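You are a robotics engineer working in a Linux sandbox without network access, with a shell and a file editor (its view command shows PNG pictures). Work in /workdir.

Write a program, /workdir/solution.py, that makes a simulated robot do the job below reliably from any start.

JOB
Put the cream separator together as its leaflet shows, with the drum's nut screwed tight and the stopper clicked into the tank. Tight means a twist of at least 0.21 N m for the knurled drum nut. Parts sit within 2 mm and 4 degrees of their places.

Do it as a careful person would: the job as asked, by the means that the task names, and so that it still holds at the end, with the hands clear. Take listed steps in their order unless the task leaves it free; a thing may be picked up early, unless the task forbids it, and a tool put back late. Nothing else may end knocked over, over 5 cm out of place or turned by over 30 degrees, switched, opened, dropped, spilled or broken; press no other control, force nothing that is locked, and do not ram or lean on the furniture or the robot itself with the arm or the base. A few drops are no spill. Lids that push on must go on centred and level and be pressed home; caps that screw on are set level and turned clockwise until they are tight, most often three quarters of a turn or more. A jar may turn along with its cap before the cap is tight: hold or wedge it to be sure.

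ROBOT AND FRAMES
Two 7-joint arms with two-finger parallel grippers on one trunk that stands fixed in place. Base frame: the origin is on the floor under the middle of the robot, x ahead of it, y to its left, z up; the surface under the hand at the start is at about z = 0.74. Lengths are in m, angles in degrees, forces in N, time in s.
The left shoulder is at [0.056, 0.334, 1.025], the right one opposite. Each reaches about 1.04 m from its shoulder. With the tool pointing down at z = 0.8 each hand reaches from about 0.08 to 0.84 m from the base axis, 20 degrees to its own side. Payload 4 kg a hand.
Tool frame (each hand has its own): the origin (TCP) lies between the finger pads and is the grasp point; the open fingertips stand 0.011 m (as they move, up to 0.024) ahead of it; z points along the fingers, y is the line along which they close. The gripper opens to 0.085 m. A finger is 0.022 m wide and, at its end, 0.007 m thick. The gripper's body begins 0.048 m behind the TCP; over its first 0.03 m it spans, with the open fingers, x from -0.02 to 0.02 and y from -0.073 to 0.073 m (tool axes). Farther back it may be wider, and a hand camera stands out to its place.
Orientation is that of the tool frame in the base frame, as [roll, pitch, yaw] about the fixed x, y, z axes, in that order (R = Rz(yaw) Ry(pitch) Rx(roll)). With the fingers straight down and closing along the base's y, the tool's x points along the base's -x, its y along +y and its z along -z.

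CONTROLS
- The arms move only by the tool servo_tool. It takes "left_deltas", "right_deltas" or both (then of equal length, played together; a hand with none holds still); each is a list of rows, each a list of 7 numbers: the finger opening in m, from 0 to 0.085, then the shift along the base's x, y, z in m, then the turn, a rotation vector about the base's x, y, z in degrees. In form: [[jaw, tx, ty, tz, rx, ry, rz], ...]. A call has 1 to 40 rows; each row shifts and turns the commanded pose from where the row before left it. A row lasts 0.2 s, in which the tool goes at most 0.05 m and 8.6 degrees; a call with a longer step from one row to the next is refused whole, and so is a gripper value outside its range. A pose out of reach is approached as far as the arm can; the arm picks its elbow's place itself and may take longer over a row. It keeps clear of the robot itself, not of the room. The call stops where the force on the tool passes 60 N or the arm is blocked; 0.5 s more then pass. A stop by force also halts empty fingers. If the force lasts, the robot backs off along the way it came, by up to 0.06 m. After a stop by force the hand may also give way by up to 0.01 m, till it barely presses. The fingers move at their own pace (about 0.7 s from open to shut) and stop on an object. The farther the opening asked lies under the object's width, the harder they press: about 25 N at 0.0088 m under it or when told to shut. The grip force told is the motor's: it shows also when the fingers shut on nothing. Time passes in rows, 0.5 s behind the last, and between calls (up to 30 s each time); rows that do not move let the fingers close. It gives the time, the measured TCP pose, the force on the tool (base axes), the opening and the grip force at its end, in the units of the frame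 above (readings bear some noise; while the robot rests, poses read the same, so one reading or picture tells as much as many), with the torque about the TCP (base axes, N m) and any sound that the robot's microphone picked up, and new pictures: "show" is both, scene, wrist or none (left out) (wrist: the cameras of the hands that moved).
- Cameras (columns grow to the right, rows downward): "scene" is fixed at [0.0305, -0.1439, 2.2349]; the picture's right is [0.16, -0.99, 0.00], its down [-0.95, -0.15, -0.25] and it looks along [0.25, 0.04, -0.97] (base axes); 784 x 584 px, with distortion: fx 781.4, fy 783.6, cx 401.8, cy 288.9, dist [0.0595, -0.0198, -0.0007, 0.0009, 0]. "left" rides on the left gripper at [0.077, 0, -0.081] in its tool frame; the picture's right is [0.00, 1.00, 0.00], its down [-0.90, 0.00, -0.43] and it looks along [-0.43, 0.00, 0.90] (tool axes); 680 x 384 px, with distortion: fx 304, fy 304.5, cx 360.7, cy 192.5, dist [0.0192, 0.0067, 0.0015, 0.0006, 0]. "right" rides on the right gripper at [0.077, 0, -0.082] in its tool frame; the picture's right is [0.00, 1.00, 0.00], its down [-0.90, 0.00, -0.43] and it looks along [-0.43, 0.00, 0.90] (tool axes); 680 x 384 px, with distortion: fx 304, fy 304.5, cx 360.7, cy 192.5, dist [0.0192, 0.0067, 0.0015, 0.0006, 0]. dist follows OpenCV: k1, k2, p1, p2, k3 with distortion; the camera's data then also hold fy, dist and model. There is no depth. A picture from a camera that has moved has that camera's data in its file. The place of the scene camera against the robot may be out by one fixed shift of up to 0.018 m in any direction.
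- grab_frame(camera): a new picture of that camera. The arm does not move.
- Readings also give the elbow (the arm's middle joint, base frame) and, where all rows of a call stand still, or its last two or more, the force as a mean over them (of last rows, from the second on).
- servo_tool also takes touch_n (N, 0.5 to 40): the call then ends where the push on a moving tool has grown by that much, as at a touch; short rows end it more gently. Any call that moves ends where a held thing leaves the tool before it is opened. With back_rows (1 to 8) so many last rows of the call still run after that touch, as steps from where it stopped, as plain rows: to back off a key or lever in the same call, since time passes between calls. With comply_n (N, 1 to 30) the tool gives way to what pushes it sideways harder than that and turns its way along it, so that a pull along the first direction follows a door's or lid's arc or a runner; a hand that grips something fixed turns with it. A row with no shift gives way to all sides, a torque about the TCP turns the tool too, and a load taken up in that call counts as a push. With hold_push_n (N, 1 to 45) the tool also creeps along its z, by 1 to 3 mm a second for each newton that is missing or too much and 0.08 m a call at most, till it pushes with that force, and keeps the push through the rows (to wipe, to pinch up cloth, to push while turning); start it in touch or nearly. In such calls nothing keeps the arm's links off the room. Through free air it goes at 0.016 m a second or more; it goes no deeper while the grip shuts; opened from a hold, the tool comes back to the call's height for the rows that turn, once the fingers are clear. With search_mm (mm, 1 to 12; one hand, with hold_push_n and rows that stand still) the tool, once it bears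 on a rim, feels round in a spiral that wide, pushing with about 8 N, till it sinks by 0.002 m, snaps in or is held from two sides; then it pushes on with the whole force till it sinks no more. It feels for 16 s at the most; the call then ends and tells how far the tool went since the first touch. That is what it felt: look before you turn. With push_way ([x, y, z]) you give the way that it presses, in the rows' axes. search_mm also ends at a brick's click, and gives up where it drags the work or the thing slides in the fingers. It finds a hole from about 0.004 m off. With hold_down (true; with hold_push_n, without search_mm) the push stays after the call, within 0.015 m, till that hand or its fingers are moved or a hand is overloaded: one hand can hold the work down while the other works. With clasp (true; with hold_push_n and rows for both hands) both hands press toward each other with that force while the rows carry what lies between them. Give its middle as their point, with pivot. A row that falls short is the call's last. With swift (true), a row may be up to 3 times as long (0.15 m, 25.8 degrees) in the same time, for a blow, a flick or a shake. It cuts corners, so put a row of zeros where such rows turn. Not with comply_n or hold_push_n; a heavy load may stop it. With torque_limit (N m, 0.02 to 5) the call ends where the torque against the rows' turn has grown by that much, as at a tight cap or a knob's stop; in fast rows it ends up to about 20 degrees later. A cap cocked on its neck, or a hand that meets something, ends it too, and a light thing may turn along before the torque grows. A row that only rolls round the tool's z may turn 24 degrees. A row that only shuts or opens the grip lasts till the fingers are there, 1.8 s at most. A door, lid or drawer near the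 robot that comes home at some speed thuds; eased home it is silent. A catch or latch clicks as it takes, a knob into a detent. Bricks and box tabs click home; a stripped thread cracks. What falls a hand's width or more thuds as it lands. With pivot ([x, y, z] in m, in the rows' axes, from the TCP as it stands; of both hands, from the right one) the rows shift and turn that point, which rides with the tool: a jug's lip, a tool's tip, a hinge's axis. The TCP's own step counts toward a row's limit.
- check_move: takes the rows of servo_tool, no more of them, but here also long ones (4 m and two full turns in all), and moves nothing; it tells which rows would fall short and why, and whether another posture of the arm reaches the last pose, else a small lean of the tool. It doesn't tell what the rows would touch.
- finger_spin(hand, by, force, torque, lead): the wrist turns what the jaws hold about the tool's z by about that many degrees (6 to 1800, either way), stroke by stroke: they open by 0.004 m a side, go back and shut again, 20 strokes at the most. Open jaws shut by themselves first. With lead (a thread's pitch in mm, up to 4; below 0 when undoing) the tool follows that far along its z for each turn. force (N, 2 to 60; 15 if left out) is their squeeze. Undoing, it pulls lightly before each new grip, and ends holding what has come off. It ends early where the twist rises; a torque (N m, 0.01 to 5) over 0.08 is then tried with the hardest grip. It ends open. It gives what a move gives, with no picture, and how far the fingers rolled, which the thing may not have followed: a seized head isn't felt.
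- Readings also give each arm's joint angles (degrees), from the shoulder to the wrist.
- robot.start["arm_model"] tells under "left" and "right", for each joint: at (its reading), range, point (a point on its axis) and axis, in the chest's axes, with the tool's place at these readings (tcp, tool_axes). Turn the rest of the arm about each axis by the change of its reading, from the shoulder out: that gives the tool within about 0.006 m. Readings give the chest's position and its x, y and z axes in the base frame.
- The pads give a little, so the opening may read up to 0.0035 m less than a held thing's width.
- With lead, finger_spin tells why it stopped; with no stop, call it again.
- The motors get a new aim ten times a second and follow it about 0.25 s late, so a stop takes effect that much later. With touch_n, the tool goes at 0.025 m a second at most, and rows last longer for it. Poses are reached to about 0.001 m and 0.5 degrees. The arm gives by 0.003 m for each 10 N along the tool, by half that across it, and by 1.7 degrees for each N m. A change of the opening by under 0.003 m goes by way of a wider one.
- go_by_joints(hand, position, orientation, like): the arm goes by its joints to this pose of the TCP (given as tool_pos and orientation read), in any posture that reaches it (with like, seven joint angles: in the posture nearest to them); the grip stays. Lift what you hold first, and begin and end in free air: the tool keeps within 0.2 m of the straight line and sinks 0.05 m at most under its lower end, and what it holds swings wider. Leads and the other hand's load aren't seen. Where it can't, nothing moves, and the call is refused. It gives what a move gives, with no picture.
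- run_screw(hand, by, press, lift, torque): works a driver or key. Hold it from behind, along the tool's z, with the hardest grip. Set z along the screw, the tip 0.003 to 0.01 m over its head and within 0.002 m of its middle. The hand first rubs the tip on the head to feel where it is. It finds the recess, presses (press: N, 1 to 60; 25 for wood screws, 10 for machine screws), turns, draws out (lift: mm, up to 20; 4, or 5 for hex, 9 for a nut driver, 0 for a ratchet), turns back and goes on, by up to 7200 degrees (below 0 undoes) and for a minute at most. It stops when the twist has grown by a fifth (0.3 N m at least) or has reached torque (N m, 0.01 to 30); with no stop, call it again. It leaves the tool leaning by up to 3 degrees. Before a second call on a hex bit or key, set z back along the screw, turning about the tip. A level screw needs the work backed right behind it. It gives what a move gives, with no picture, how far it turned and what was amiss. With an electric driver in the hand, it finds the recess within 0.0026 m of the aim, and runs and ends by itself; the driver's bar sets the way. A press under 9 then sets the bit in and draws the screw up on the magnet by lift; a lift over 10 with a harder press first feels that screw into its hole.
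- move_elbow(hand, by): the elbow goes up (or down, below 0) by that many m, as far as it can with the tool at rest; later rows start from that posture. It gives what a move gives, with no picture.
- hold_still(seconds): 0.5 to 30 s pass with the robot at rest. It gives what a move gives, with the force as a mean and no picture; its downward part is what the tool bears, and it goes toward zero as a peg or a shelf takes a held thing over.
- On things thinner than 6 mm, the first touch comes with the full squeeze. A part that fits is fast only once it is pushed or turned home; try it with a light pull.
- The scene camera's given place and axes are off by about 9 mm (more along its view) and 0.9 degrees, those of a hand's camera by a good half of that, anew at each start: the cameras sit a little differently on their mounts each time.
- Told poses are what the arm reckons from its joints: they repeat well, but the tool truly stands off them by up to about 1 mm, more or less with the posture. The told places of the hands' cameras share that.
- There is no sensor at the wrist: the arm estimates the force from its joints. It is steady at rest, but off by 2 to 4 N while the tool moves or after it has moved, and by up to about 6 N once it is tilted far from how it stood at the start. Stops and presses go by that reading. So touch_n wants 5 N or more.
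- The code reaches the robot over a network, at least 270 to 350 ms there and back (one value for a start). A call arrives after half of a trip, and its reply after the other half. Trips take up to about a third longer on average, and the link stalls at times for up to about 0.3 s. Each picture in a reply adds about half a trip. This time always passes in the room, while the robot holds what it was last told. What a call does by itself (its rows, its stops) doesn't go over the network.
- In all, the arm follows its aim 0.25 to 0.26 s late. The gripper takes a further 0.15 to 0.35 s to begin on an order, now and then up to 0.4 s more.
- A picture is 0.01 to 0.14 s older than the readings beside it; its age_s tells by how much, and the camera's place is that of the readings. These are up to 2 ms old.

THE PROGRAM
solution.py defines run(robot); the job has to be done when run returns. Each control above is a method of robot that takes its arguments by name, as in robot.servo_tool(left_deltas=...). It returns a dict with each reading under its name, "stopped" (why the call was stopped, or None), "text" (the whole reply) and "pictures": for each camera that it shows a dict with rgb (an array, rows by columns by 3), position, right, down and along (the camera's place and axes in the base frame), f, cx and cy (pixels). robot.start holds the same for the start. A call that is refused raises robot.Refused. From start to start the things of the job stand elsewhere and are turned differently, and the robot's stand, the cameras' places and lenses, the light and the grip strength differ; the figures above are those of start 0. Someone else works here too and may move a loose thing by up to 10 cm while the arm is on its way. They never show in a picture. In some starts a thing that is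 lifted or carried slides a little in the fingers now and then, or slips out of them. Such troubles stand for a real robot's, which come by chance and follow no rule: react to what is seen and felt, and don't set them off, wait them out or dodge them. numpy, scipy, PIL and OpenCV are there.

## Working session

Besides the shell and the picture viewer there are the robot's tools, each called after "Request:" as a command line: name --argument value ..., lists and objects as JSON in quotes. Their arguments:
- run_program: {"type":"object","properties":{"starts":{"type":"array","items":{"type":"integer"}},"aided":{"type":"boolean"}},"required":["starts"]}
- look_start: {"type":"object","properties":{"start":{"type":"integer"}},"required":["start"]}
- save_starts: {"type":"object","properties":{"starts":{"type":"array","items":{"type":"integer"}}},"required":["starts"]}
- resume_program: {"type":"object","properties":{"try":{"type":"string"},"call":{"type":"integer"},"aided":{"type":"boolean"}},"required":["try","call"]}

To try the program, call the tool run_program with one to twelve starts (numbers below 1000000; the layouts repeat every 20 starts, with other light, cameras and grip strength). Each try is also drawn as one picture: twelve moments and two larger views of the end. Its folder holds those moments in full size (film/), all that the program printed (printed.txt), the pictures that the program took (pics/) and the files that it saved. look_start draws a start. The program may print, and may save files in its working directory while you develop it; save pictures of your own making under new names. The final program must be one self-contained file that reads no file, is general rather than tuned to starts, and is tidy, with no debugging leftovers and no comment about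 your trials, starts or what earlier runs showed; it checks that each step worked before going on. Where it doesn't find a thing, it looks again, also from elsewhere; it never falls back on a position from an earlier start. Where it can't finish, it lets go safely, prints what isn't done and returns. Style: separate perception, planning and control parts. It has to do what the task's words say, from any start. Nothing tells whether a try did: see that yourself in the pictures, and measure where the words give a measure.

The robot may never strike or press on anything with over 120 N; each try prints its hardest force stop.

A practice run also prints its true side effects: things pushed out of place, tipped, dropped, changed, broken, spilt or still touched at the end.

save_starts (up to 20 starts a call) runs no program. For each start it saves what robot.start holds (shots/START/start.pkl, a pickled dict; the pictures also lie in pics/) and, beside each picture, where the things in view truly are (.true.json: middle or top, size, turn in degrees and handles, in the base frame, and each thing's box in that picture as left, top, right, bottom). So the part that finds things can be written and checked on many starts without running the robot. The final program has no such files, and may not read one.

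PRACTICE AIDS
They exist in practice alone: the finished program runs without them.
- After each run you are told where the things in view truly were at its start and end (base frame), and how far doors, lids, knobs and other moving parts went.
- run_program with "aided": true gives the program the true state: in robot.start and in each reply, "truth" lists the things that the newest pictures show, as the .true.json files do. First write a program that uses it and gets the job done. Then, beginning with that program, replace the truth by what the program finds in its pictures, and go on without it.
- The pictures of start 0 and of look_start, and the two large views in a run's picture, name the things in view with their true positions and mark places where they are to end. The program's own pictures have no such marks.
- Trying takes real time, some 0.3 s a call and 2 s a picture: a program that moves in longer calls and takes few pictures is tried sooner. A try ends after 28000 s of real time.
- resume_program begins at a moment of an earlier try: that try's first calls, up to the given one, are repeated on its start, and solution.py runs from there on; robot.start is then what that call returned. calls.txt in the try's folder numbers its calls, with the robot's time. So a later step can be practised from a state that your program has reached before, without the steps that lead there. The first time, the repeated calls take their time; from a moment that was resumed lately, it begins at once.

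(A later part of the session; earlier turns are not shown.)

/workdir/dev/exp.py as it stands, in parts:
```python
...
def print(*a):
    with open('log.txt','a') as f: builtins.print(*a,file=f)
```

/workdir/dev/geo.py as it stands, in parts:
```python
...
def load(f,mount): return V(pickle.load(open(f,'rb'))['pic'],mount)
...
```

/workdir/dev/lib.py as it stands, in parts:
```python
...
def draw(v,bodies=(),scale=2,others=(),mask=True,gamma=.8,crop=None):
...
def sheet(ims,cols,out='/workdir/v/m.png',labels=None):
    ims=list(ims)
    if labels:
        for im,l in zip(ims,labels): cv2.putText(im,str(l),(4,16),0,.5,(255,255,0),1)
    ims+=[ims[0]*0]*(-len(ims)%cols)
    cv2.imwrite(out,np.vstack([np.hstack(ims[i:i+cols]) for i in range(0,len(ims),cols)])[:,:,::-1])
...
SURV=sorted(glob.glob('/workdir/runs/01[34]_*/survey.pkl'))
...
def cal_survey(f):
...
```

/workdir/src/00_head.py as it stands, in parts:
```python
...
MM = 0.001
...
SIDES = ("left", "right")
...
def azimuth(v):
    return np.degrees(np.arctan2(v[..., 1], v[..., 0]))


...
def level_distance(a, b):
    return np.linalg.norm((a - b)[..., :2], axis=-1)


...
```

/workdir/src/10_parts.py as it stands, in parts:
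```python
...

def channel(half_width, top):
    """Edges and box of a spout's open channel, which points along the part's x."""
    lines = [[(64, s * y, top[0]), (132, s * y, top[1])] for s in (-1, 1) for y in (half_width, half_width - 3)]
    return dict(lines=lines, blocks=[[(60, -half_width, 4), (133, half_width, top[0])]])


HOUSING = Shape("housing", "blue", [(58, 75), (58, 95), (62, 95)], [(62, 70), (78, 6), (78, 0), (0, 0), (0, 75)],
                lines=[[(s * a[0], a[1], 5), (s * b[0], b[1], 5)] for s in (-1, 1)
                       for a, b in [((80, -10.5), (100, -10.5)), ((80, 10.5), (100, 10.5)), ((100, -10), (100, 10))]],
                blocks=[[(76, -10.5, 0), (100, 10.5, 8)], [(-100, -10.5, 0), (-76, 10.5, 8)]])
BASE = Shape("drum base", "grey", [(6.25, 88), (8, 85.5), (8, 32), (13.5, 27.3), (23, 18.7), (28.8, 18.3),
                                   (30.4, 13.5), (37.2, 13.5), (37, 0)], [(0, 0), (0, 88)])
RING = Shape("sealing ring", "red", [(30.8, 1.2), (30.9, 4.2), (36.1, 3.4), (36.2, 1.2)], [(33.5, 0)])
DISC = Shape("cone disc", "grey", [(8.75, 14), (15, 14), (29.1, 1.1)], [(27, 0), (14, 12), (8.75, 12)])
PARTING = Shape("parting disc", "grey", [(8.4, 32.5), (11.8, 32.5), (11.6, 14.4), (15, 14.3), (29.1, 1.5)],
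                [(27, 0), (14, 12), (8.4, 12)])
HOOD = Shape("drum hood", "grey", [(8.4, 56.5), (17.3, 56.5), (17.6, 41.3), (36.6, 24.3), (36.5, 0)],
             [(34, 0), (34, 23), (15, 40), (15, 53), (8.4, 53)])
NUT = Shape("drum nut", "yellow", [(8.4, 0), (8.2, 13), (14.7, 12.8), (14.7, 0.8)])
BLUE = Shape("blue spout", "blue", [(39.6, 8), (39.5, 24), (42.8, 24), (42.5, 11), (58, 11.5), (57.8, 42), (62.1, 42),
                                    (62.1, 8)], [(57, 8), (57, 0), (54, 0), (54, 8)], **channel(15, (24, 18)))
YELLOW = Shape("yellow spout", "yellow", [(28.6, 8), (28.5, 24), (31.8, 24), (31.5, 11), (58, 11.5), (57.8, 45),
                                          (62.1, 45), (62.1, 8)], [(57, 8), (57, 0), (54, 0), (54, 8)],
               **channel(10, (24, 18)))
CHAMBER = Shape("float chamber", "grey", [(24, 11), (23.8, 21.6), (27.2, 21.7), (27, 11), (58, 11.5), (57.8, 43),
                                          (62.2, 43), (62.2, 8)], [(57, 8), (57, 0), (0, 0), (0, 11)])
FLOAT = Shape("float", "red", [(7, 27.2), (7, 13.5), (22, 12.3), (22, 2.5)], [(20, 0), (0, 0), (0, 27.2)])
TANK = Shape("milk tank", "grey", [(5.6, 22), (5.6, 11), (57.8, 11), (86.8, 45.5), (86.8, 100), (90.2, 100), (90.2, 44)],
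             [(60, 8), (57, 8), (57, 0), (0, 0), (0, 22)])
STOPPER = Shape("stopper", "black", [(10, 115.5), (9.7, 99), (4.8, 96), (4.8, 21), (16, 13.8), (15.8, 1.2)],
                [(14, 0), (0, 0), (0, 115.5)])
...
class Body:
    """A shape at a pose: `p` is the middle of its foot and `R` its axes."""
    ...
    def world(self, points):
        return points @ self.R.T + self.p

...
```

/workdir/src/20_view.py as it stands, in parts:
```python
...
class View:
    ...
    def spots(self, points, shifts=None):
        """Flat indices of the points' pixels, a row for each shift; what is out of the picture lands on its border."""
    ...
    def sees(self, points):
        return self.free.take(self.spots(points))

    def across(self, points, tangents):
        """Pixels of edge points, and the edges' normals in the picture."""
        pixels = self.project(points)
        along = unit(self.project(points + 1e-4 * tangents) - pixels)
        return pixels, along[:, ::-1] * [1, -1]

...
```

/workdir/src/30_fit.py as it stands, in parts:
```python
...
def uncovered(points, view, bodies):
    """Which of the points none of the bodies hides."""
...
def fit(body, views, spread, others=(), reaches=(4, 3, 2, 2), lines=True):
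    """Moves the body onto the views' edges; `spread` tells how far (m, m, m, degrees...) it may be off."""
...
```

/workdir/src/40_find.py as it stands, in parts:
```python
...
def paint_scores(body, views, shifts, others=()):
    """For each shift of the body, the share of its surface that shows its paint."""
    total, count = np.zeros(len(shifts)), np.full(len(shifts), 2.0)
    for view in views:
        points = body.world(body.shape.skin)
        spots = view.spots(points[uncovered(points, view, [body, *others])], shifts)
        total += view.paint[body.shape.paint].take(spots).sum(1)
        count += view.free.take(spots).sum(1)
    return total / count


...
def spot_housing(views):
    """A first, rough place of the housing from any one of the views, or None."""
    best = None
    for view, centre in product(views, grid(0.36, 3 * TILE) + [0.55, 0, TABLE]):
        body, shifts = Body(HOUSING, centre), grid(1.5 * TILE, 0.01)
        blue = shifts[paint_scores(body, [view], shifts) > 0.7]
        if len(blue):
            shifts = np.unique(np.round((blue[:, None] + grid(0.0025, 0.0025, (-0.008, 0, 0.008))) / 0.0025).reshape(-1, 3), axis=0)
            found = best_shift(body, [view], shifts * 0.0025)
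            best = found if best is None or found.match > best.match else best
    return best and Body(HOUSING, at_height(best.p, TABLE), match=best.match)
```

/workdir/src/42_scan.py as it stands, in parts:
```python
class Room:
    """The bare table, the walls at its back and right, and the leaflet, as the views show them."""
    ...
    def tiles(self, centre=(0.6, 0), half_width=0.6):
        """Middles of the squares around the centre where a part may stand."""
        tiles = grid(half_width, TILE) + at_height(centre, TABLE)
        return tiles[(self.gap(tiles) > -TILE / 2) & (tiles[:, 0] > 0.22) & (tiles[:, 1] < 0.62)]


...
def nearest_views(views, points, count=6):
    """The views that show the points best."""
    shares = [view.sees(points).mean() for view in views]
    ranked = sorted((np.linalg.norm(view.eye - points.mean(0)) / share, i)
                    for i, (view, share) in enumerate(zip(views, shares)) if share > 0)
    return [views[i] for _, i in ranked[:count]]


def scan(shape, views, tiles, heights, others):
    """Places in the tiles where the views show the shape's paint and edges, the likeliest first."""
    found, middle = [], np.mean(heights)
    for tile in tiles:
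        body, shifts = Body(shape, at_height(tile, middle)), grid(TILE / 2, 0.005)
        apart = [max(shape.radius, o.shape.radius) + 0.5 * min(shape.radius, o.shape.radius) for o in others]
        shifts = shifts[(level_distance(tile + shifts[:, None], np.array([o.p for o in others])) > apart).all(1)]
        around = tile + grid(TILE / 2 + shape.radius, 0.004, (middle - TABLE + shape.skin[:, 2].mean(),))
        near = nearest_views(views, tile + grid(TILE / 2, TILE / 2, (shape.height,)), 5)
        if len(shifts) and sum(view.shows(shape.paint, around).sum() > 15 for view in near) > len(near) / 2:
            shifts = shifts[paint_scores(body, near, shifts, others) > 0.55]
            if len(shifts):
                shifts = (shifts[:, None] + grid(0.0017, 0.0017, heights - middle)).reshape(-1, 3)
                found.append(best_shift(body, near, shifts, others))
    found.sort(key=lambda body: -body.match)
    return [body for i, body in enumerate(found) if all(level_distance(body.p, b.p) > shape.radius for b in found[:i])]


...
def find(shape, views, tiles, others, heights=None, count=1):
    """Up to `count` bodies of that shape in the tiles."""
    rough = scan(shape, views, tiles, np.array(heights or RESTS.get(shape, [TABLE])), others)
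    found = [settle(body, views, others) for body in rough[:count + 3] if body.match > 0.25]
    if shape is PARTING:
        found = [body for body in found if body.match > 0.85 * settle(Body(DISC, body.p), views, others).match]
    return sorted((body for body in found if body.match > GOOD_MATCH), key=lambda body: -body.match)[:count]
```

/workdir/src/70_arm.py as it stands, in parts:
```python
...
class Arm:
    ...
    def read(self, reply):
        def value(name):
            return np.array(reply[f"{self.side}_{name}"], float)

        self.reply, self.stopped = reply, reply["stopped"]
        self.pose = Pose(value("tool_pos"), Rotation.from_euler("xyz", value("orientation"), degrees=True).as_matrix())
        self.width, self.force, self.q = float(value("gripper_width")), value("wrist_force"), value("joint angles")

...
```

```bash
cd /workdir; cat >> dev/lib.py <<'E'
SH={s.name:s for s in (HOUSING,BASE,RING,DISC,PARTING,HOOD,NUT,BLUE,YELLOW,CHAMBER,FLOAT,TANK,STOPPER)}
def found_of(n): return [Body(SH[a],p,R) for a,p,R in pickle.load(open(f'/workdir/v/found{n}.pkl','rb'))]
E
cat > dev/t13.py <<'E'
exec(open('/workdir/dev/lib.py').read())
f=SURV[11];d,views,B,H=cal_survey(f);F=found_of(51);room=Room(views)
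GOOD_MATCH=0
C=find(DISC,views,room.tiles(),F[:-5],count=7)
for c in C: print(c.p*1000,c.match,[ (round(level_distance(c.p,b.p)*1000),b.shape.name) for b in B if level_distance(c.p,b.p)<.1])
for f in SURV:
    d,views,B,H=cal_survey(f);F=found_of(f[-13:-11]);o=[]
    for k in SIDES:
        vs=nearest_views([v for v in views if v.side==k],H.world(HOUSING.skin))
        g=fit(H,vs,(.001,.001,0,0,0,5),F[1:]);o.append(f'{g.yaw:.2f}')
    print(f[-13:-11],*o,end=' | ')
f=SURV[6];d,views,B,H=cal_survey(f);F=found_of(46)
ims=[]
for b in F[:4:]:
    if b.shape is TANK: continue
    for v in nearest_views(views,b.world(b.shape.skin),3): ims.append(draw(v,[b],3,[x for x in F if x is not b],crop=(b.world(np.array([.04*(b.shape is not HOUSING),0,.02])),300)))
sheet(ims,3)
E
python dev/t13.py
```

```text
[345.8 375.4 764.5] 0.8237054495978307 [(1, 'cone disc'), (95, 'cone disc'), (89, 'cone disc')]
[345.9 185.2 764.5] 0.8181539604517201 [(95, 'cone disc'), (1, 'cone disc'), (89, 'parting disc')]
[345.8 280.4 764.5] 0.7773730919261119 [(95, 'cone disc'), (1, 'cone disc'), (95, 'cone disc'), (89, 'cone disc')]
[435.7 280.4 764.5] 0.7719784877124947 [(91, 'cone disc'), (95, 'cone disc'), (1, 'cone disc'), (95, 'parting disc')]
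[435.8 375.4 764.5] 0.7238686294070397 [(99, 'sealing ring'), (91, 'cone disc'), (1, 'cone disc'), (95, 'cone disc'), (99, 'drum hood')]
[ 835.6 -447.2  764.5] 0.6789316774486577 []
[ 811.7 -469.8  764.5] 0.5627299372029204 []
21 0.61 0.00 | 22 0.67 -0.70 | 23 0.85 0.10 | 25 0.92 -0.23 | 40 0.74 -0.68 | 44 1.14 0.57 | 46 -0.87 0.44 | 47 0.89 0.34 | 48 -0.72 -0.64 | 49 0.63 -0.76 | 50 0.98 -0.82 | 51 -0.61 -0.73 | 52 -0.53 -0.84 | 53 -0.70 0.40 | 54 1.01 -0.86 | 55 0.76 -0.61 | 
```

View /workdir/v/m.png

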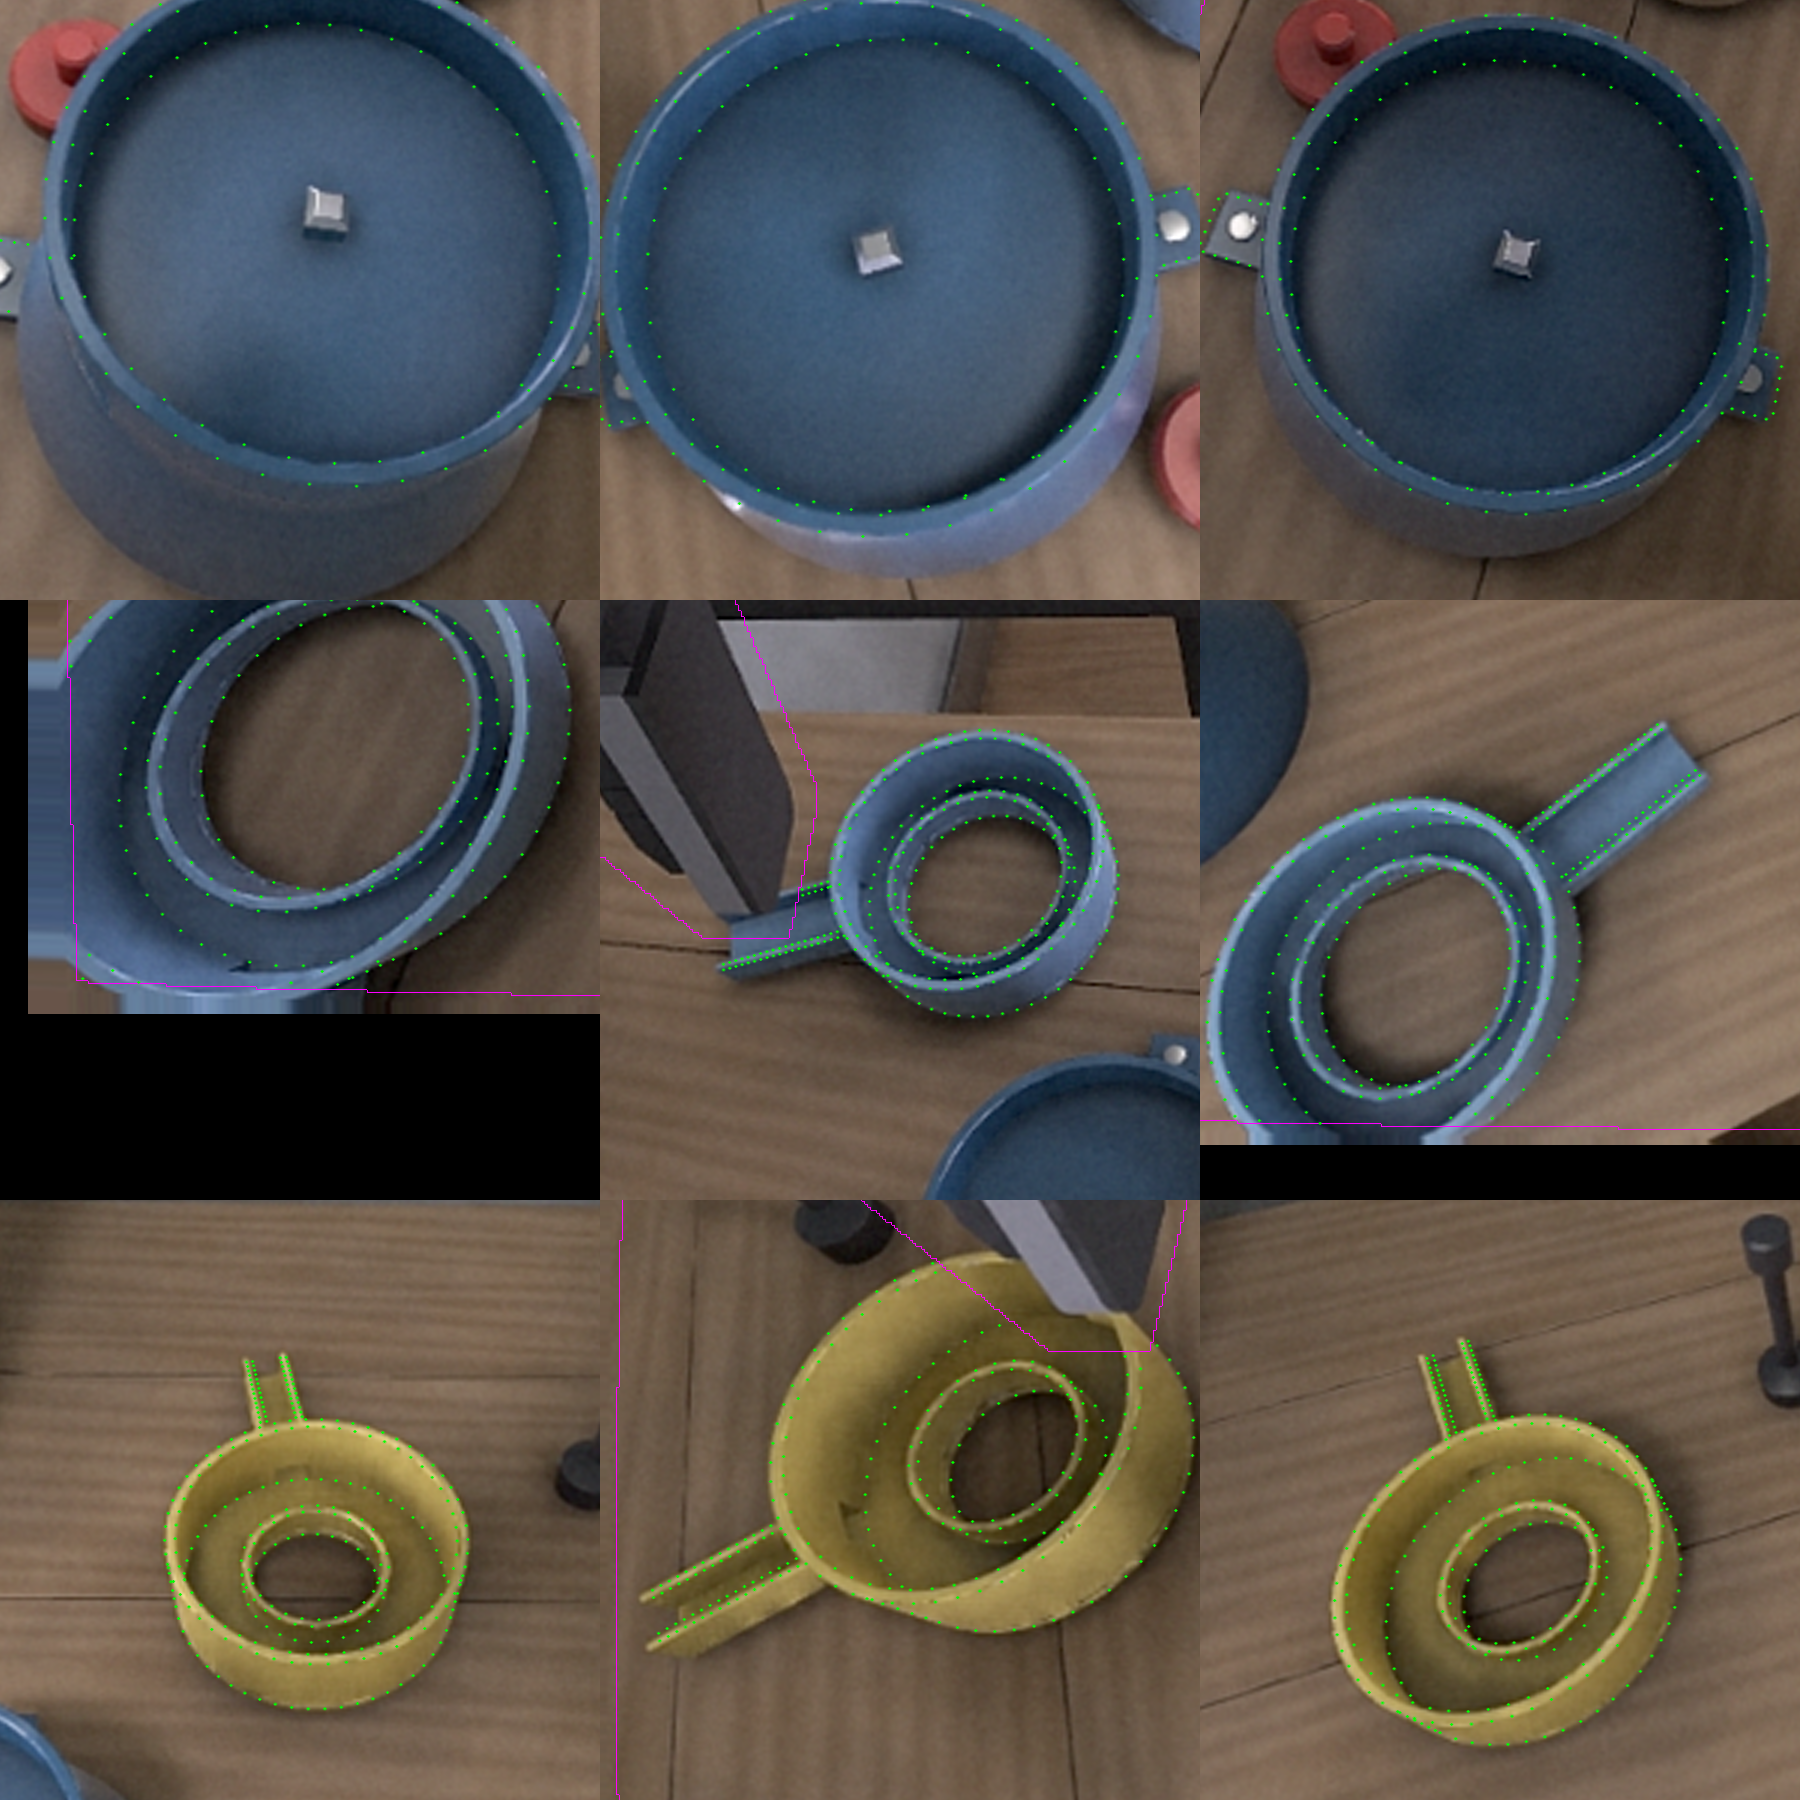

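```bash
cd /workdir; sed -i 's/np.full(len(shifts), 2.0)/np.full(len(shifts), 20.0)/; s/paint_scores(body, \[view\], shifts) > 0.7/paint_scores(body, [view], shifts) > 0.45/' src/40_find.py; sed -i 's/others) > 0.55\]/others) > 0.48]/' src/42_scan.py
cat > dev/t14.py <<'E'
exec(open('/workdir/dev/lib.py').read())
# accumulate edge evidence on (y,z) cross-sections of channels / lugs
ys=np.arange(-22,22.1,.5);zs=np.arange(32,-2,-.5)
acc={}
for f in SURV[4:]:
    d,views,B,H=cal_survey(f);F=found_of(f[-13:-11])
    for b in F:
        if b.shape not in (HOUSING,BLUE,YELLOW): continue
        if b.shape is not HOUSING:
            t=[x for x in B if x.shape is b.shape][0];b=replace(b,R=t.R)
        for v in views:
            if np.linalg.norm(v.eye-b.p)>.42: continue
            for x in ((84,90,96,-84,-90,-96) if b.shape is HOUSING else (72,76,80,118,122,126)):
                P=b.world(np.array([(x,y,z) for z in zs for y in ys])*MM)
                ok=v.sees(P)&uncovered(P,v,F)
                n=v.across(P,np.tile(b.R[:,0],(len(P),1)))[1]
                w=np.round(azimuth(n)/180*8).astype(int)%8
                e=v.edges.take(v.spots(P)+w*v.free.size)
                a=acc.setdefault((b.shape.name,abs(x)>100),np.zeros((2,len(P))));a[0]+=e*ok;a[1]+=ok
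ims=[]
for k,a in acc.items():
    im=(a[0]/np.maximum(a[1],1)).reshape(len(zs),len(ys));im=(im+im[:,::-1])/2
    pk=[(ys[j],zs[i],int(im[i,j])) for i,j in zip(*np.nonzero((im==cv2.dilate(im,np.ones((5,5))))&(im>.6*im.max()))) if ys[j]>0]
    print(k,[(float(a),float(b),c) for a,b,c in pk])
    ims.append(cv2.applyColorMap(cv2.resize((255*im/im.max()).astype('uint8'),None,fx=6,fy=6,interpolation=0),2)[:,:,::-1].copy())
sheet(ims,3,labels=list(acc))
E
python dev/t14.py
```

```text
('housing', False) [(11.5, 4.5, 159)]
('blue spout', False) [(8.0, 31.5, 119), (21.0, 31.5, 122), (18.5, 31.0, 132), (15.5, 24.0, 197), (13.0, 22.0, 180), (16.5, 21.0, 196), (15.0, 20.0, 197), (12.0, 14.0, 147), (9.0, 13.0, 126), (18.0, 13.0, 183), (12.0, 12.5, 148), (22.0, 12.5, 136), (9.5, 9.0, 120), (15.5, 8.0, 188), (19.5, 6.5, 141), (21.0, 6.5, 144), (21.5, 5.0, 144), (16.0, -0.5, 148), (13.5, -1.5, 143)]
('blue spout', True) [(15.5, 17.5, 208), (17.5, 9.5, 176), (11.5, 9.0, 167), (22.0, 6.5, 163), (15.5, 4.5, 179), (14.0, 3.5, 180), (21.0, 3.0, 164), (14.0, 1.0, 180), (18.5, 0.0, 165), (18.5, -1.5, 165)]
('yellow spout', False) [(14.5, 31.5, 110), (11.5, 29.0, 156), (10.5, 26.5, 167), (9.0, 26.0, 164), (11.5, 23.5, 171), (11.5, 21.0, 177), (8.0, 20.5, 178), (12.0, 19.5, 169), (10.0, 15.5, 144), (12.0, 15.5, 165), (7.5, 14.0, 142), (9.5, 13.0, 153), (13.0, 11.5, 179), (11.5, 10.0, 175), (10.0, 8.0, 162), (8.0, 3.0, 111), (11.0, 3.0, 135), (11.0, 1.5, 134), (10.5, -1.5, 110)]
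('yellow spout', True) [(10.0, 21.5, 190), (8.0, 19.5, 189), (11.5, 19.5, 197), (9.0, 18.0, 189), (12.0, 16.0, 184), (12.0, 13.0, 177), (6.0, 12.0, 140), (9.0, 12.0, 166), (13.5, 12.0, 174), (11.0, 9.0, 182), (15.5, 6.5, 151), (11.0, 5.5, 188), (15.0, 0.5, 150), (11.0, 0.0, 170), (13.5, -1.5, 153)]
```

View /workdir/v/m.png

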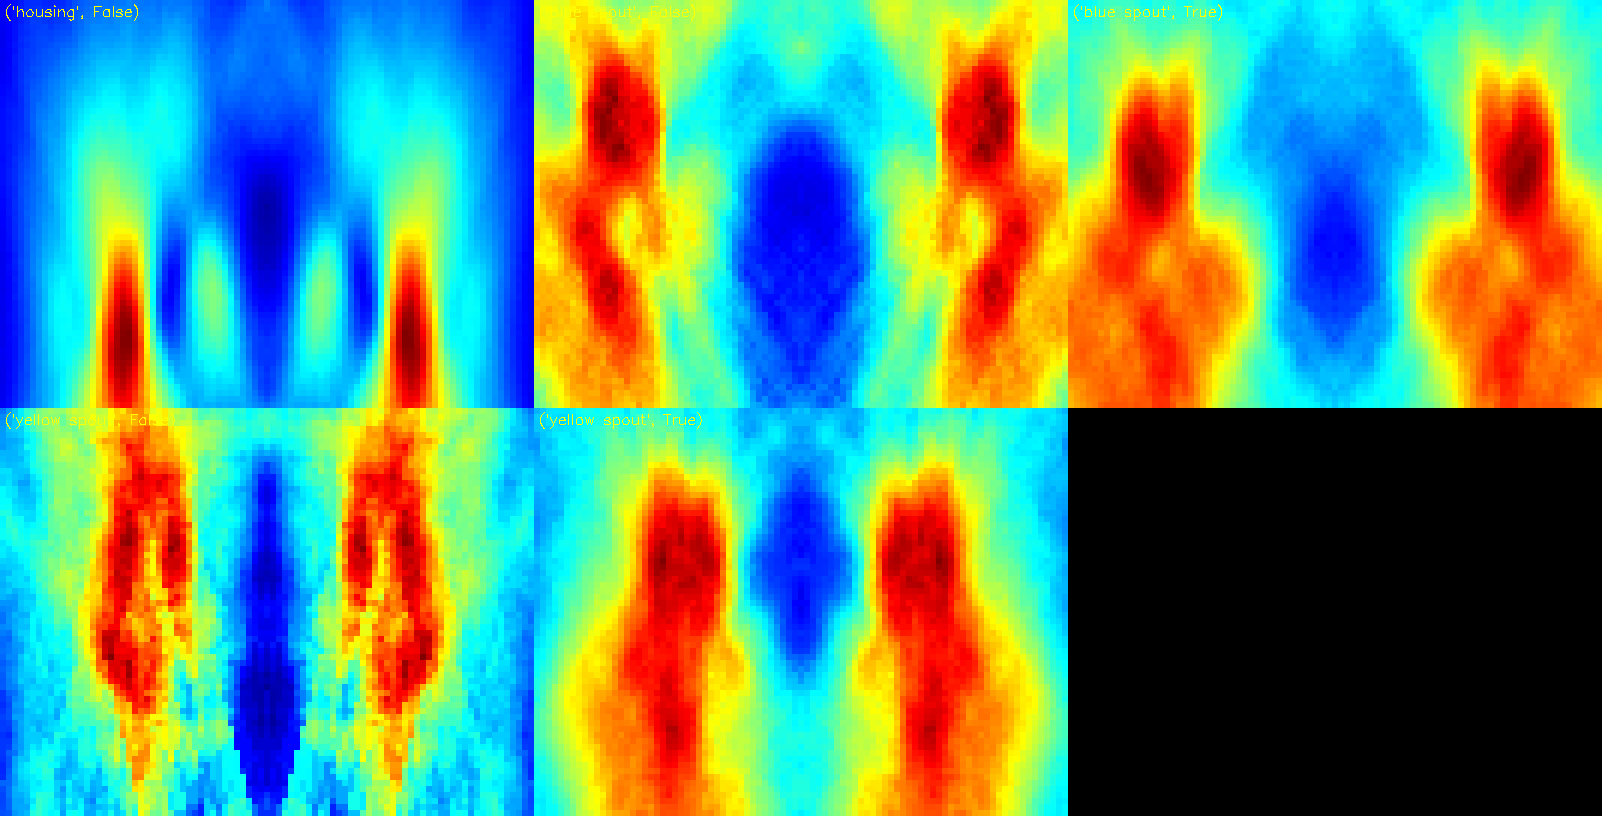

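```bash
cd /workdir; python - <<'E'
s=open('src/10_parts.py').read()
s=s.replace('''def channel(half_width, top):''','def channel(half_width):').replace('''[(64, s * y, top[0]), (132, s * y, top[1])]''','[(64, s * y, 23), (132, s * y, 18)]').replace("(133, half_width, top[0])","(133, half_width, 23)")
s=s.replace('channel(15, (24, 18))','channel(16)').replace('''(54, 8)],
               **channel(10, (24, 18)))''','(54, 8)], **channel(11))').replace('10.5','11.8')
s=s.replace('''[(0, 0), (0, 75)],''','''[(0, 0), (0, 75)],''')
open('src/10_parts.py','w').write(s)
E
grep -n "channel\|11.8" src/10_parts.py; cat dev/exp.py | head -90; sed -n 1,200p runs/010_start0/solution.py | tail -50; head -c 1500 runs/010_start0/calls.txt
```

```text
32:def channel(half_width):
33:    """Edges and box of a spout's open channel, which points along the part's x."""
40:                       for a, b in [((80, -11.8), (100, -11.8)), ((80, 11.8), (100, 11.8)), ((100, -10), (100, 10))]],
41:                blocks=[[(76, -11.8, 0), (100, 11.8, 8)], [(-100, -11.8, 0), (-76, 11.8, 8)]])
46:PARTING = Shape("parting disc", "grey", [(8.4, 32.5), (11.8, 32.5), (11.6, 14.4), (15, 14.3), (29.1, 1.5)],
52:                                    (62.1, 8)], [(57, 8), (57, 0), (54, 0), (54, 8)], **channel(16))
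54:                                          (62.1, 45), (62.1, 8)], [(57, 8), (57, 0), (54, 0), (54, 8)], **channel(11))
import numpy as np, pickle, time
from scipy.spatial.transform import Rotation
Rot=Rotation
np.set_printoptions(precision=1,suppress=True,linewidth=150)
DOWN=np.array([[-1.,0,0],[0,1,0],[0,0,-1]])
def Rz(a): return Rot.from_euler('z',a,degrees=True).as_matrix()
def Ry(a): return Rot.from_euler('y',a,degrees=True).as_matrix()
def Rx(a): return Rot.from_euler('x',a,degrees=True).as_matrix()
CAM_P=np.array([0.077,0,-0.081]); 
CAM_R=np.array([[0,1,0],[-0.902,0,-0.432],[-0.432,0,0.902]]).T
Z=np.array([0,0,1.])
A=np.array
START0=None
class Arm:
    def __init__(s,robot,side):
        s.r=robot;s.side=side;s.upd(robot.start);s.sync();s.jaw=0.085 if s.w>0.08 else 0.0
        s.K=Kinematics(pickle.load(open('/workdir/shots/0/start.pkl','rb')) if 'arm_model' not in robot.start else robot.start,side)
    def sync(s): s.cp,s.cR=s.p.copy(),s.R.copy()
    def upd(s,d):
        s.d=d
        if s.side+'_tool_pos' not in d: return d
        s.p=np.array(d[s.side+'_tool_pos']);s.R=Rot.from_euler('xyz',d[s.side+'_orientation'],degrees=True).as_matrix()
        s.w=d[s.side+'_gripper_width'];s.f=np.array(d[s.side+'_wrist_force']);s.q=d[s.side+'_joint angles'];s.tq=d[s.side+'_wrist_torque']
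        return d
    def log(s,tag):
        extra=[l for l in s.d['text'].split('\n') if not l.startswith(('t:','left_','right_','chest','left joints','right joints','stopped'))]
        print(tag,s.d['t'],s.p*1000,'w',round(s.w*1000,1),s.d[s.side+'_grasp_force'],'f',s.f,s.tq,(s.d['stopped'] or '')[:90],extra)
    def servo(s,rows,**k):
        d=s.upd(s.r.servo_tool(**{s.side+'_deltas':rows},**k))
        if d['stopped'] or 'hold_push_n' in k: s.sync()
        return d
    def go(s,p=None,R=None,step=0.045,jaw=None,ang=8.,**k):
        if jaw is not None: s.jaw=jaw
        p=s.cp if p is None else A(p,float);R=s.cR if R is None else R
        dp=p-s.cp;rv=Rot.from_matrix(R@s.cR.T).as_rotvec(degrees=True)
        n=int(max(1,np.ceil(np.linalg.norm(dp)/step),np.ceil(np.linalg.norm(rv)/ang)))
        s.cp,s.cR=p.copy(),R.copy()
        rows=[[float(s.jaw),*map(float,dp/n),*map(float,rv/n)]]*n
        while rows:
            d=s.servo(rows[:40],**k);rows=rows[40:]
            if d['stopped']: break
        return d
    def fine(s,p,R=None):
        s.go(p,R)
        for _ in range(2):
            e=A(p)-s.p
            if np.linalg.norm(e[:2])<0.0005: break
            s.go(s.cp+e)
    def gj(s,p,Rm):
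        q,m=s.K.inverse(A(p),Rm)
        s.upd(s.r.go_by_joints(hand=s.side,position=list(map(float,p)),orientation=Rot.from_matrix(Rm).as_euler('xyz',degrees=True).tolist(),like=q[0].tolist()))
        s.cp,s.cR=A(p,float),Rm.copy()
    def shot(s,name):
        d=s.servo([[s.jaw,0,0,0,0,0,0]],show='wrist');pic=d['pictures'][s.side]
        pickle.dump(dict(pic=pic,p=s.p,R=s.R,w=s.w,truth=d.get('truth')),open(name+'.pkl','wb'))
        return d
    def truth(s,name,tag=''):
        d=s.shot(tag or name.replace(' ','_'));print('   TRUTH',tag,[(t['centre'],t['yaw'],t['tilt'],t['foot_top_z']) for t in d['truth'] if t['name']==name and np.hypot(t['centre'][0]-s.p[0],t['centre'][1]-s.p[1])<0.13])
H=A([0.4838,-0.0400,0])
def rotvec_matrix(v):
    """Rotation matrices (..., 3, 3) of rotation vectors (..., 3) in radians."""
    v = np.asarray(v, float)
    return Rotation.from_rotvec(v.reshape(-1, 3)).as_matrix().reshape(v.shape[:-1] + (3, 3))


class Kinematics:
    def __init__(self, start, side):
        model = start["arm_model"][side]
        chest, axes = np.array(start["chest position"]), np.array(start["chest axes"])
        self.zero = np.array(model["at"])
        self.low, self.high = np.array(model["range"]).T
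        self.points = chest + np.array(model["point"]) @ axes
        self.axes = np.array(model["axis"]) @ axes
        self.axes /= np.linalg.norm(self.axes, axis=1)[:, None]
        self.tcp = chest + np.array(model["tcp"]) @ axes
        self.tool = Rotation.from_matrix((np.array(model["tool_axes"]) @ axes).T).as_matrix()
        self.sign = np.sign(self.axes[0, 2])

    def forward(self, q):
        q = np.atleast_2d(q)
        turns = rotvec_matrix(np.radians(q - self.zero)[:, :, None] * self.axes)
        R, t = np.tile(np.eye(3), (len(q), 1, 1)), np.zeros((len(q), 3))
        points, axes = [], []
        for j in range(7):
            points.append(R @ self.points[j] + t)
            axes.append(R @ self.axes[j])
            R = R @ turns[:, j]
            t = points[-1] - R @ self.points[j]
        return R @ self.tcp + t, R @ self.tool, np.stack(points, 1), np.stack(axes, 1)

def u(a): return A([np.cos(np.radians(a)),np.sin(np.radians(a)),0])
def run(robot):
    L=Arm(robot,'left');L.jaw=0.044
    for i in range(4):
        d=L.upd(robot.finger_spin(hand='left',by=360,force=15,torque=0.3,lead=1.5));L.sync();L.log('spin');print(d['stopped']);L.jaw=L.w;L.truth('knurled drum nut','nut_spin%d'%i)
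        if d['stopped']: break
    L.go(L.cp+Z*0.1,jaw=0.06);L.truth('knurled drum nut','nut_done')
    L.go([0.35,0.35,1.05],Rz(90)@DOWN)
    R=Arm(robot,'right');R.jaw=0.02
    # blue
    c=A([0.317,-0.255,0])-0.0355*u(-88)
    R.gj(c+0.06*u(92)+Z*0.92,Rz(2)@DOWN);R.go(jaw=0.02);R.go(c+0.06*u(92)+Z*0.83);R.truth('blue skim milk spout','blue_pre')
    R.fine(c+0.06*u(92)+Z*0.790);R.go(jaw=0.0);R.log('blue grip');R.truth('blue skim milk spout','blue_grip')
    R.go(R.cp+Z*0.18);R.log('lifted');R.truth('blue skim milk spout','blue_held')
    R.go(H+0.06*u(-45)+Z*0.97,Rz(-135)@DOWN);R.fine(H+0.06*u(-45)+Z*0.90);R.truth('blue skim milk spout','blue_over')
    R.go(R.cp-Z*0.04,step=0.002,touch_n=6);R.log('touch');R.truth('blue skim milk spout','blue_touch')
    R.go(jaw=0.016);R.go(R.cp+Z*0.09);R.truth('blue skim milk spout','blue_placed')
    # yellow
    c=A([0.484,-0.242,0])-0.0355*u(-88)
    R.go(c+0.06*u(-178)+Z*0.97,Rz(-88)@DOWN,jaw=0.02);R.go(c+0.06*u(-178)+Z*0.83);R.truth('yellow cream spout','yel_pre')
    R.fine(c+0.06*u(-178)+Z*0.786);R.go(jaw=0.0);R.log('yel grip');R.truth('yellow cream spout','yel_grip')
    R.go(R.cp+Z*0.20);R.log('lifted');R.truth('yellow cream spout','yel_held')
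    R.go(H+0.06*u(135)+Z*0.98,Rz(-135)@DOWN);R.fine(H+0.06*u(135)+Z*0.93);R.truth('yellow cream spout','yel_over')
    R.go(R.cp-Z*0.04,step=0.002,touch_n=6);R.log('touch');R.truth('yellow cream spout','yel_touch')
    R.go(jaw=0.016);R.go(R.cp+Z*0.09);R.truth('yellow cream spout','yel_placed')
    # chamber
    c=A([0.431,-0.442,0])
    R.go(c+0.06*u(135)+Z*0.99,Rz(-135)@DOWN,jaw=0.02);R.go(c+0.06*u(135)+Z*0.83);R.truth('white float chamber','cham_pre')
    R.fine(c+0.06*u(135)+Z*0.784);R.go(jaw=0.0);R.log('cham grip');R.truth('white float chamber','cham_grip')
    R.go(R.cp+Z*0.21);R.log('lifted');R.truth('white float chamber','cham_held')
    R.go(H+0.06*u(180)+Z*1.0,Rz(-90)@DOWN);R.fine(H+0.06*u(180)+Z*0.965);R.truth('white float chamber','cham_over')
    R.go(R.cp-Z*0.04,step=0.002,touch_n=6);R.log('touch');R.truth('white float chamber','cham_touch')
    R.go(jaw=0.016);R.go(R.cp+Z*0.07);R.truth('white float chamber','cham_placed')
    # float
    c=A([0.289,-0.055,0])
    R.go(c+Z*1.02,Rz(-90)@DOWN,jaw=0.035);R.go(c+Z*0.82);R.truth('red float','float_pre')
    R.fine(c+Z*0.778);R.go(jaw=0.0);R.log('float grip')
    R.go(R.cp+Z*0.23);R.log('lifted');R.truth('red float','float_held')
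    R.go(H+Z*1.0);R.fine(H+Z*0.97);R.truth('red float','float_over')
    R.go(R.cp-Z*0.04,step=0.002,touch_n=6);R.log('touch');R.truth('red float','float_touch')
    R.go(jaw=0.03);R.go(R.cp+Z*0.06);R.truth('red float','float_placed')
    # tank
    c=A([0.715,-0.403,0])
    R.go(c+0.0885*u(150)+Z*1.0,Rz(-120)@DOWN,jaw=0.025);R.go(c+0.0885*u(150)+Z*0.89);R.truth('milk tank','tank_pre')
    R.fine(c+0.0885*u(150)+Z*0.834);R.go(jaw=0.0);R.log('tank grip');R.truth('milk tank','tank_grip')
    R.go(R.cp+Z*0.05);R.log('lifted');R.truth('milk tank','tank_held')
    R.go(A([0.5,-0.3,1.07]),Rz(-90)@DOWN);R.truth('milk tank','tank_held2')
    R.go(H+0.0885*u(180)+Z*1.07,Rz(-90)@DOWN);R.fine(H+0.0885*u(180)+Z*1.055);R.truth('milk tank','tank_over')
    R.go(R.cp-Z*0.04,step=0.002,touch_n=6);R.log('touch');R.truth('milk tank','tank_touch')
    R.go(jaw=0.02);R.go(R.cp+Z*0.07);R.truth('milk tank','tank_placed')
1 3.7 s go_by_joints
2 8.7 s go_by_joints
3 10.0 s servo_tool
4 11.7 s servo_tool
5 13.1 s servo_tool
6 15.0 s servo_tool
7 16.1 s servo_tool
8 17.2 s servo_tool
9 19.8 s servo_tool
10 20.9 s servo_tool
11 23.0 s servo_tool
12 24.1 s servo_tool
13 26.4 s servo_tool
14 27.6 s servo_tool
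15 29.6 s servo_tool
16 30.7 s servo_tool
17 32.8 s servo_tool
18 33.8 s servo_tool
19 35.5 s servo_tool
20 36.9 s servo_tool
21 38.0 s servo_tool
22 41.3 s servo_tool
23 43.0 s servo_tool
24 44.7 s servo_tool
25 45.8 s servo_tool
26 47.7 s servo_tool
27 48.8 s servo_tool
28 51.7 s servo_tool
29 53.0 s servo_tool
30 54.1 s servo_tool
31 55.2 s servo_tool
32 58.3 s servo_tool
33 59.5 s servo_tool
34 61.2 s servo_tool
35 62.5 s servo_tool
36 63.5 s servo_tool
37 66.0 s servo_tool
38 67.7 s servo_tool
39 69.2 s servo_tool
40 70.9 s servo_tool
41 72.0 s servo_tool
42 74.6 s servo_tool
43 75.7 s servo_tool
44 76.7 s servo_tool
45 77.8 s servo_tool
46 82.0 s servo_tool
47 83.1 s servo_tool
48 85.0 s servo_tool
49 86.3 s servo_tool
50 87.5 s servo_tool
51 90.5 s servo_tool
52 92.2 s servo_tool
53 94.0 s servo_tool
54 95.8 s servo_tool
55 96.9 s servo_tool
56 99.9 s servo_tool
57 101.1 s servo_tool
58 102.2 s servo_tool
59 103.3 s servo_tool
60 107.6 s servo_tool
61 108.7 s servo_tool
62 110.5 s servo_tool
63 112.6 s servo_tool
64 114.4 s servo_tool
65 116.7 s servo_tool
66 118.4 s servo_tool
67 120.1 s servo_tool
68 121.7 s servo_tool
69 122.8 s servo_tool
70 125.2 s servo_tool
71 126.4 s servo_tool
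7
```

```bash
cd /workdir; ls runs/010_start0 | head -50 | tr '\n' ' '; echo; cut -c1-420 runs/010_start0/log.txt | head -30; echo; cut -c1-260 runs/008_start0/log.txt | head -30
```

```text
blue_grip.pkl blue_held.pkl blue_over.pkl blue_placed.pkl blue_pre.pkl blue_touch.pkl calls.txt cham_grip.pkl cham_held.pkl cham_over.pkl cham_placed.pkl cham_pre.pkl cham_touch.pkl film film.png float_held.pkl float_over.pkl float_placed.pkl float_pre.pkl float_touch.pkl log.txt nut_done.pkl nut_spin0.pkl nut_spin1.pkl pics printed.txt solution.py tank_grip.pkl tank_held.pkl tank_held2.pkl tank_over.pkl tank_placed.pkl tank_pre.pkl tank_touch.pkl yel_grip.pkl yel_held.pkl yel_over.pkl yel_placed.pkl yel_pre.pkl yel_touch.pkl 
spin 434.1 [483.2 -39.9 922.1] w 44.1 0.2 f [-2.4 -1.   1.3] [-0.02, -0.29, 0.01]  ['fingers rolled: 360.0', 'strokes: 3']
None
   TRUTH nut_spin0 [([0.484, -0.04, 0.898], -30.0, 0, [0.892, 0.905])]
spin 464.5 [483.9 -39.6 921.2] w 43.3 0.1 f [-0.3 -0.8  1.5] [0.12, 0.33, 0.16] the twist at the wrist rose to the torque asked for ['fingers rolled: 224.0', 'strokes: 3']
the twist at the wrist rose to the torque asked for
   TRUTH nut_spin1 [([0.484, -0.04, 0.897], 107.0, 0, [0.891, 0.904])]
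   TRUTH nut_done [([0.484, -0.04, 0.897], 107.0, 0, [0.891, 0.904])]
   TRUTH blue_pre [([0.317, -0.255, 0.761], -88.0, 0, [0.74, 0.782])]
blue grip 483.2 [ 313.6 -159.4  790. ] w 4.9 23.1 f [ 0.6 -1.   1.1] [0.14, 0.02, -0.03]  []
   TRUTH blue_grip [([0.317, -0.254, 0.761], -88.0, 0, [0.74, 0.782])]
lifted 486.3 [ 313.5 -159.4  969.5] w 4.9 22.7 f [ 0.1 -0.4 -1.7] [0.16, -0.31, -0.05]  []
   TRUTH blue_held [([0.317, -0.254, 0.941], -88.0, 0, [0.919, 0.963])]
   TRUTH blue_over [([0.459, -0.014, 0.871], 135.0, 0, [0.849, 0.892])]
touch 500.9 [526.2 -82.6 877.8] w 4.9 22.4 f [ 0.5 -0.7  1.6] [0.06, 0.03, 0.26] stopped in row 15 (right hand): the force on the tool changed by as much as was asked; the []
   TRUTH blue_touch [([0.459, -0.015, 0.849], 135.0, 0, [0.828, 0.87])]
   TRUTH blue_placed [([0.459, -0.015, 0.849], 135.0, 0, [0.828, 0.87])]
   TRUTH yel_pre [([0.484, -0.242, 0.762], -88.0, 0, [0.74, 0.785])]
yel grip 514.1 [ 422.7 -208.6  786. ] w 4.9 23.1 f [-0.3 -0.4  0.5] [0.06, -0.07, 0.16]  []
   TRUTH yel_grip [([0.484, -0.241, 0.763], -88.0, 0, [0.74, 0.785])]
lifted 517.2 [ 422.4 -208.8  986.8] w 4.9 22.8 f [ 0.3 -1.2 -0.6] [0.15, -0.09, 0.06]  []
   TRUTH yel_held [([0.483, -0.241, 0.963], -88.0, 0, [0.94, 0.985])]
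   TRUTH yel_over [([0.458, -0.064, 0.907], -135.0, 0, [0.884, 0.93])]
touch 526.8 [441.8   2.9 908.8] w 4.9 23.0 f [-0.4 -0.5  2. ] [0.07, -0.31, 0.1] stopped in row 14 (right hand): the force on the tool changed by as much as was asked; the []
   TRUTH yel_touch [([0.459, -0.064, 0.886], -135.0, 0, [0.863, 0.908])]
   TRUTH yel_placed [([0.458, -0.064, 0.885], -135.0, 0, [0.863, 0.908])]
   TRUTH cham_pre [([0.431, -0.442, 0.761], 99.0, 0, [0.74, 0.783])]
cham grip 542.2 [ 389.3 -399.4  784.4] w 4.9 23.3 f [-0.5 -0.7  0.2] [-0.03, -0.29, 0.03]  []
   TRUTH cham_grip [([0.431, -0.442, 0.762], 100.0, 0, [0.74, 0.783])]
lifted 545.5 [ 388.7 -398.7  994. ] w 4.9 22.7 f [-0.3 -0.7 -1.4] [0.06, -0.06, 0.01]  []
   TRUTH cham_held [([0.431, -0.441, 0.972], 100.0, 0, [0.95, 0.994])]

grip 11.7 [545.5 146.1 824.8] w 15.6 25.0 f [-0.9 -0.3  0.2] [-0.09, -0.19, 0.03]  []
lift 13.1 [546.2 145.8 940.4] w 15.6 24.3 f [-1.3 -1.1 -2.4] [0.06, -0.11, -0.05]  []
   TRUTH over [([0.484, -0.041, 0.874], 11.0, 0, [0.83, 0.918])]
touch 19.8 [483.8 -40.4 898.1] w 15.6 24.4 f [-0.4 -1.9  0.3] [0.06, 0.07, 0.1] stopped in row 7 (left hand): the force on the tool changed by as much as was asked; the c []
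   TRUTH touch [([0.484, -0.041, 0.866], 11.0, 1, [0.822, 0.911])]
turn 23.0 [484.4 -40.7 898.6] w 15.6 24.7 f [-1.9 -1.5  4.4] [0.11, -0.17, 0.07]  []
   TRUTH turn0 [([0.485, -0.041, 0.867], 31.0, 1, [0.822, 0.912])]
turn 26.4 [484.3 -40.4 898.7] w 15.6 24.6 f [-1.6 -1.6  4.6] [0.07, 0.17, 0.09]  []
   TRUTH turn1 [([0.485, -0.041, 0.867], 51.0, 1, [0.822, 0.912])]
turn 29.6 [484.5 -40.3 898.2] w 15.6 24.6 f [-2.2 -0.2  4.2] [0.12, -0.12, 0.05]  []
   TRUTH turn2 [([0.485, -0.04, 0.867], 71.0, 2, [0.821, 0.912])]
turn 32.8 [483.8 -39.6 893.8] w 15.6 24.6 f [-0.8 -1.5 -0.9] [0.16, -0.05, 0.15]  []
   TRUTH turn3 [([0.485, -0.039, 0.862], 91.0, 1, [0.818, 0.907])]
   TRUTH placed [([0.484, -0.039, 0.859], 91.0, 0, [0.815, 0.903])]
ring grip 44.7 [503.7 342.1 772.3] w 71.8 12.8 f [-2.6 -1.5 -0.2] [0.04, -0.46, 0.11]  []
   TRUTH ring_held [([0.504, 0.341, 0.929], -90.0, 1, [0.926, 0.932])]
ring touch 58.3 [483.4 -40.4 855.2] w 71.8 12.3 f [-1.3  0.3  1.3] [0.13, -0.06, 0.33] stopped in row 11 (left hand): the force on the tool changed by as much as was asked; the  []
   TRUTH ring_touch [([0.484, -0.041, 0.845], -90.0, 1, [0.842, 0.848])]
   TRUTH ring_placed [([0.485, -0.04, 0.831], -89.0, 0, [0.829, 0.834])]
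disc grip 69.2 [404.2 241.9 778.5] w 56.2 10.1 f [-0.2 -2.2  0. ] [0.17, 0.16, 0.14]  []
   TRUTH disc_held0 [([0.314, 0.242, 0.771], -90.0, 0, [0.764, 0.778]), ([0.404, 0.337, 0.771], -90.0, 0, [0.764, 0.778]), ([0.404, 0.242, 0.933], -90.0, 0, [0.926, 0.941])]
disc touch 82.0 [483.8 -40.5 855.5] w 56.2 9.6 f [-1.7 -1.3  0.3] [-0.02, -0.03, 0.18] stopped in row 17 (left hand): the force on the tool changed by as much as was asked; the  []
   TRUTH disc_touch0 [([0.484, -0.04, 0.848], -90.0, 0, [0.841, 0.856])]
   TRUTH disc_placed0 [([0.484, -0.04, 0.843], -90.0, 0, [0.836, 0.85])]
disc grip 94.0 [402.9 337.9 777.7] w 56.2 9.9 f [-1.  -0.3 -0.5] [-0.12, -0.12, 0.03]  []
   TRUTH disc_held1 [([0.314, 0.337, 0.771], -90.0, 0, [0.764, 0.778]), ([0.403, 0.337, 0.934], -90.0, 1, [0.926, 0.941])]
disc touch 107.6 [483.9 -40.3 857.6] w 56.2 9.5 f [-0.8  0.1  1.9] [-0.13, -0.07, 0.24] stopped in row 17 (left hand): the force on the tool changed by as much as was asked; the  []
   TRUTH disc_touch1 [([0.484, -0.041, 0.851], -90.0, 1, [0.844, 0.859]), ([0.484, -0.041, 0.844], -90.0, 0, [0.836, 0.851])]
   TRUTH disc_placed1 [([0.484, -0.041, 0.847], -90.0, 0, [0.84, 0.854]), ([0.484, -0.041, 0.843], -90.0, 0, [0.836, 0.85])]
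disc grip 120.1 [313.7 147.6 778.1] w 56.2 10.2 f [-1.5 -0.4  1.1] [0.12, -0.1, 0.19]  []
```

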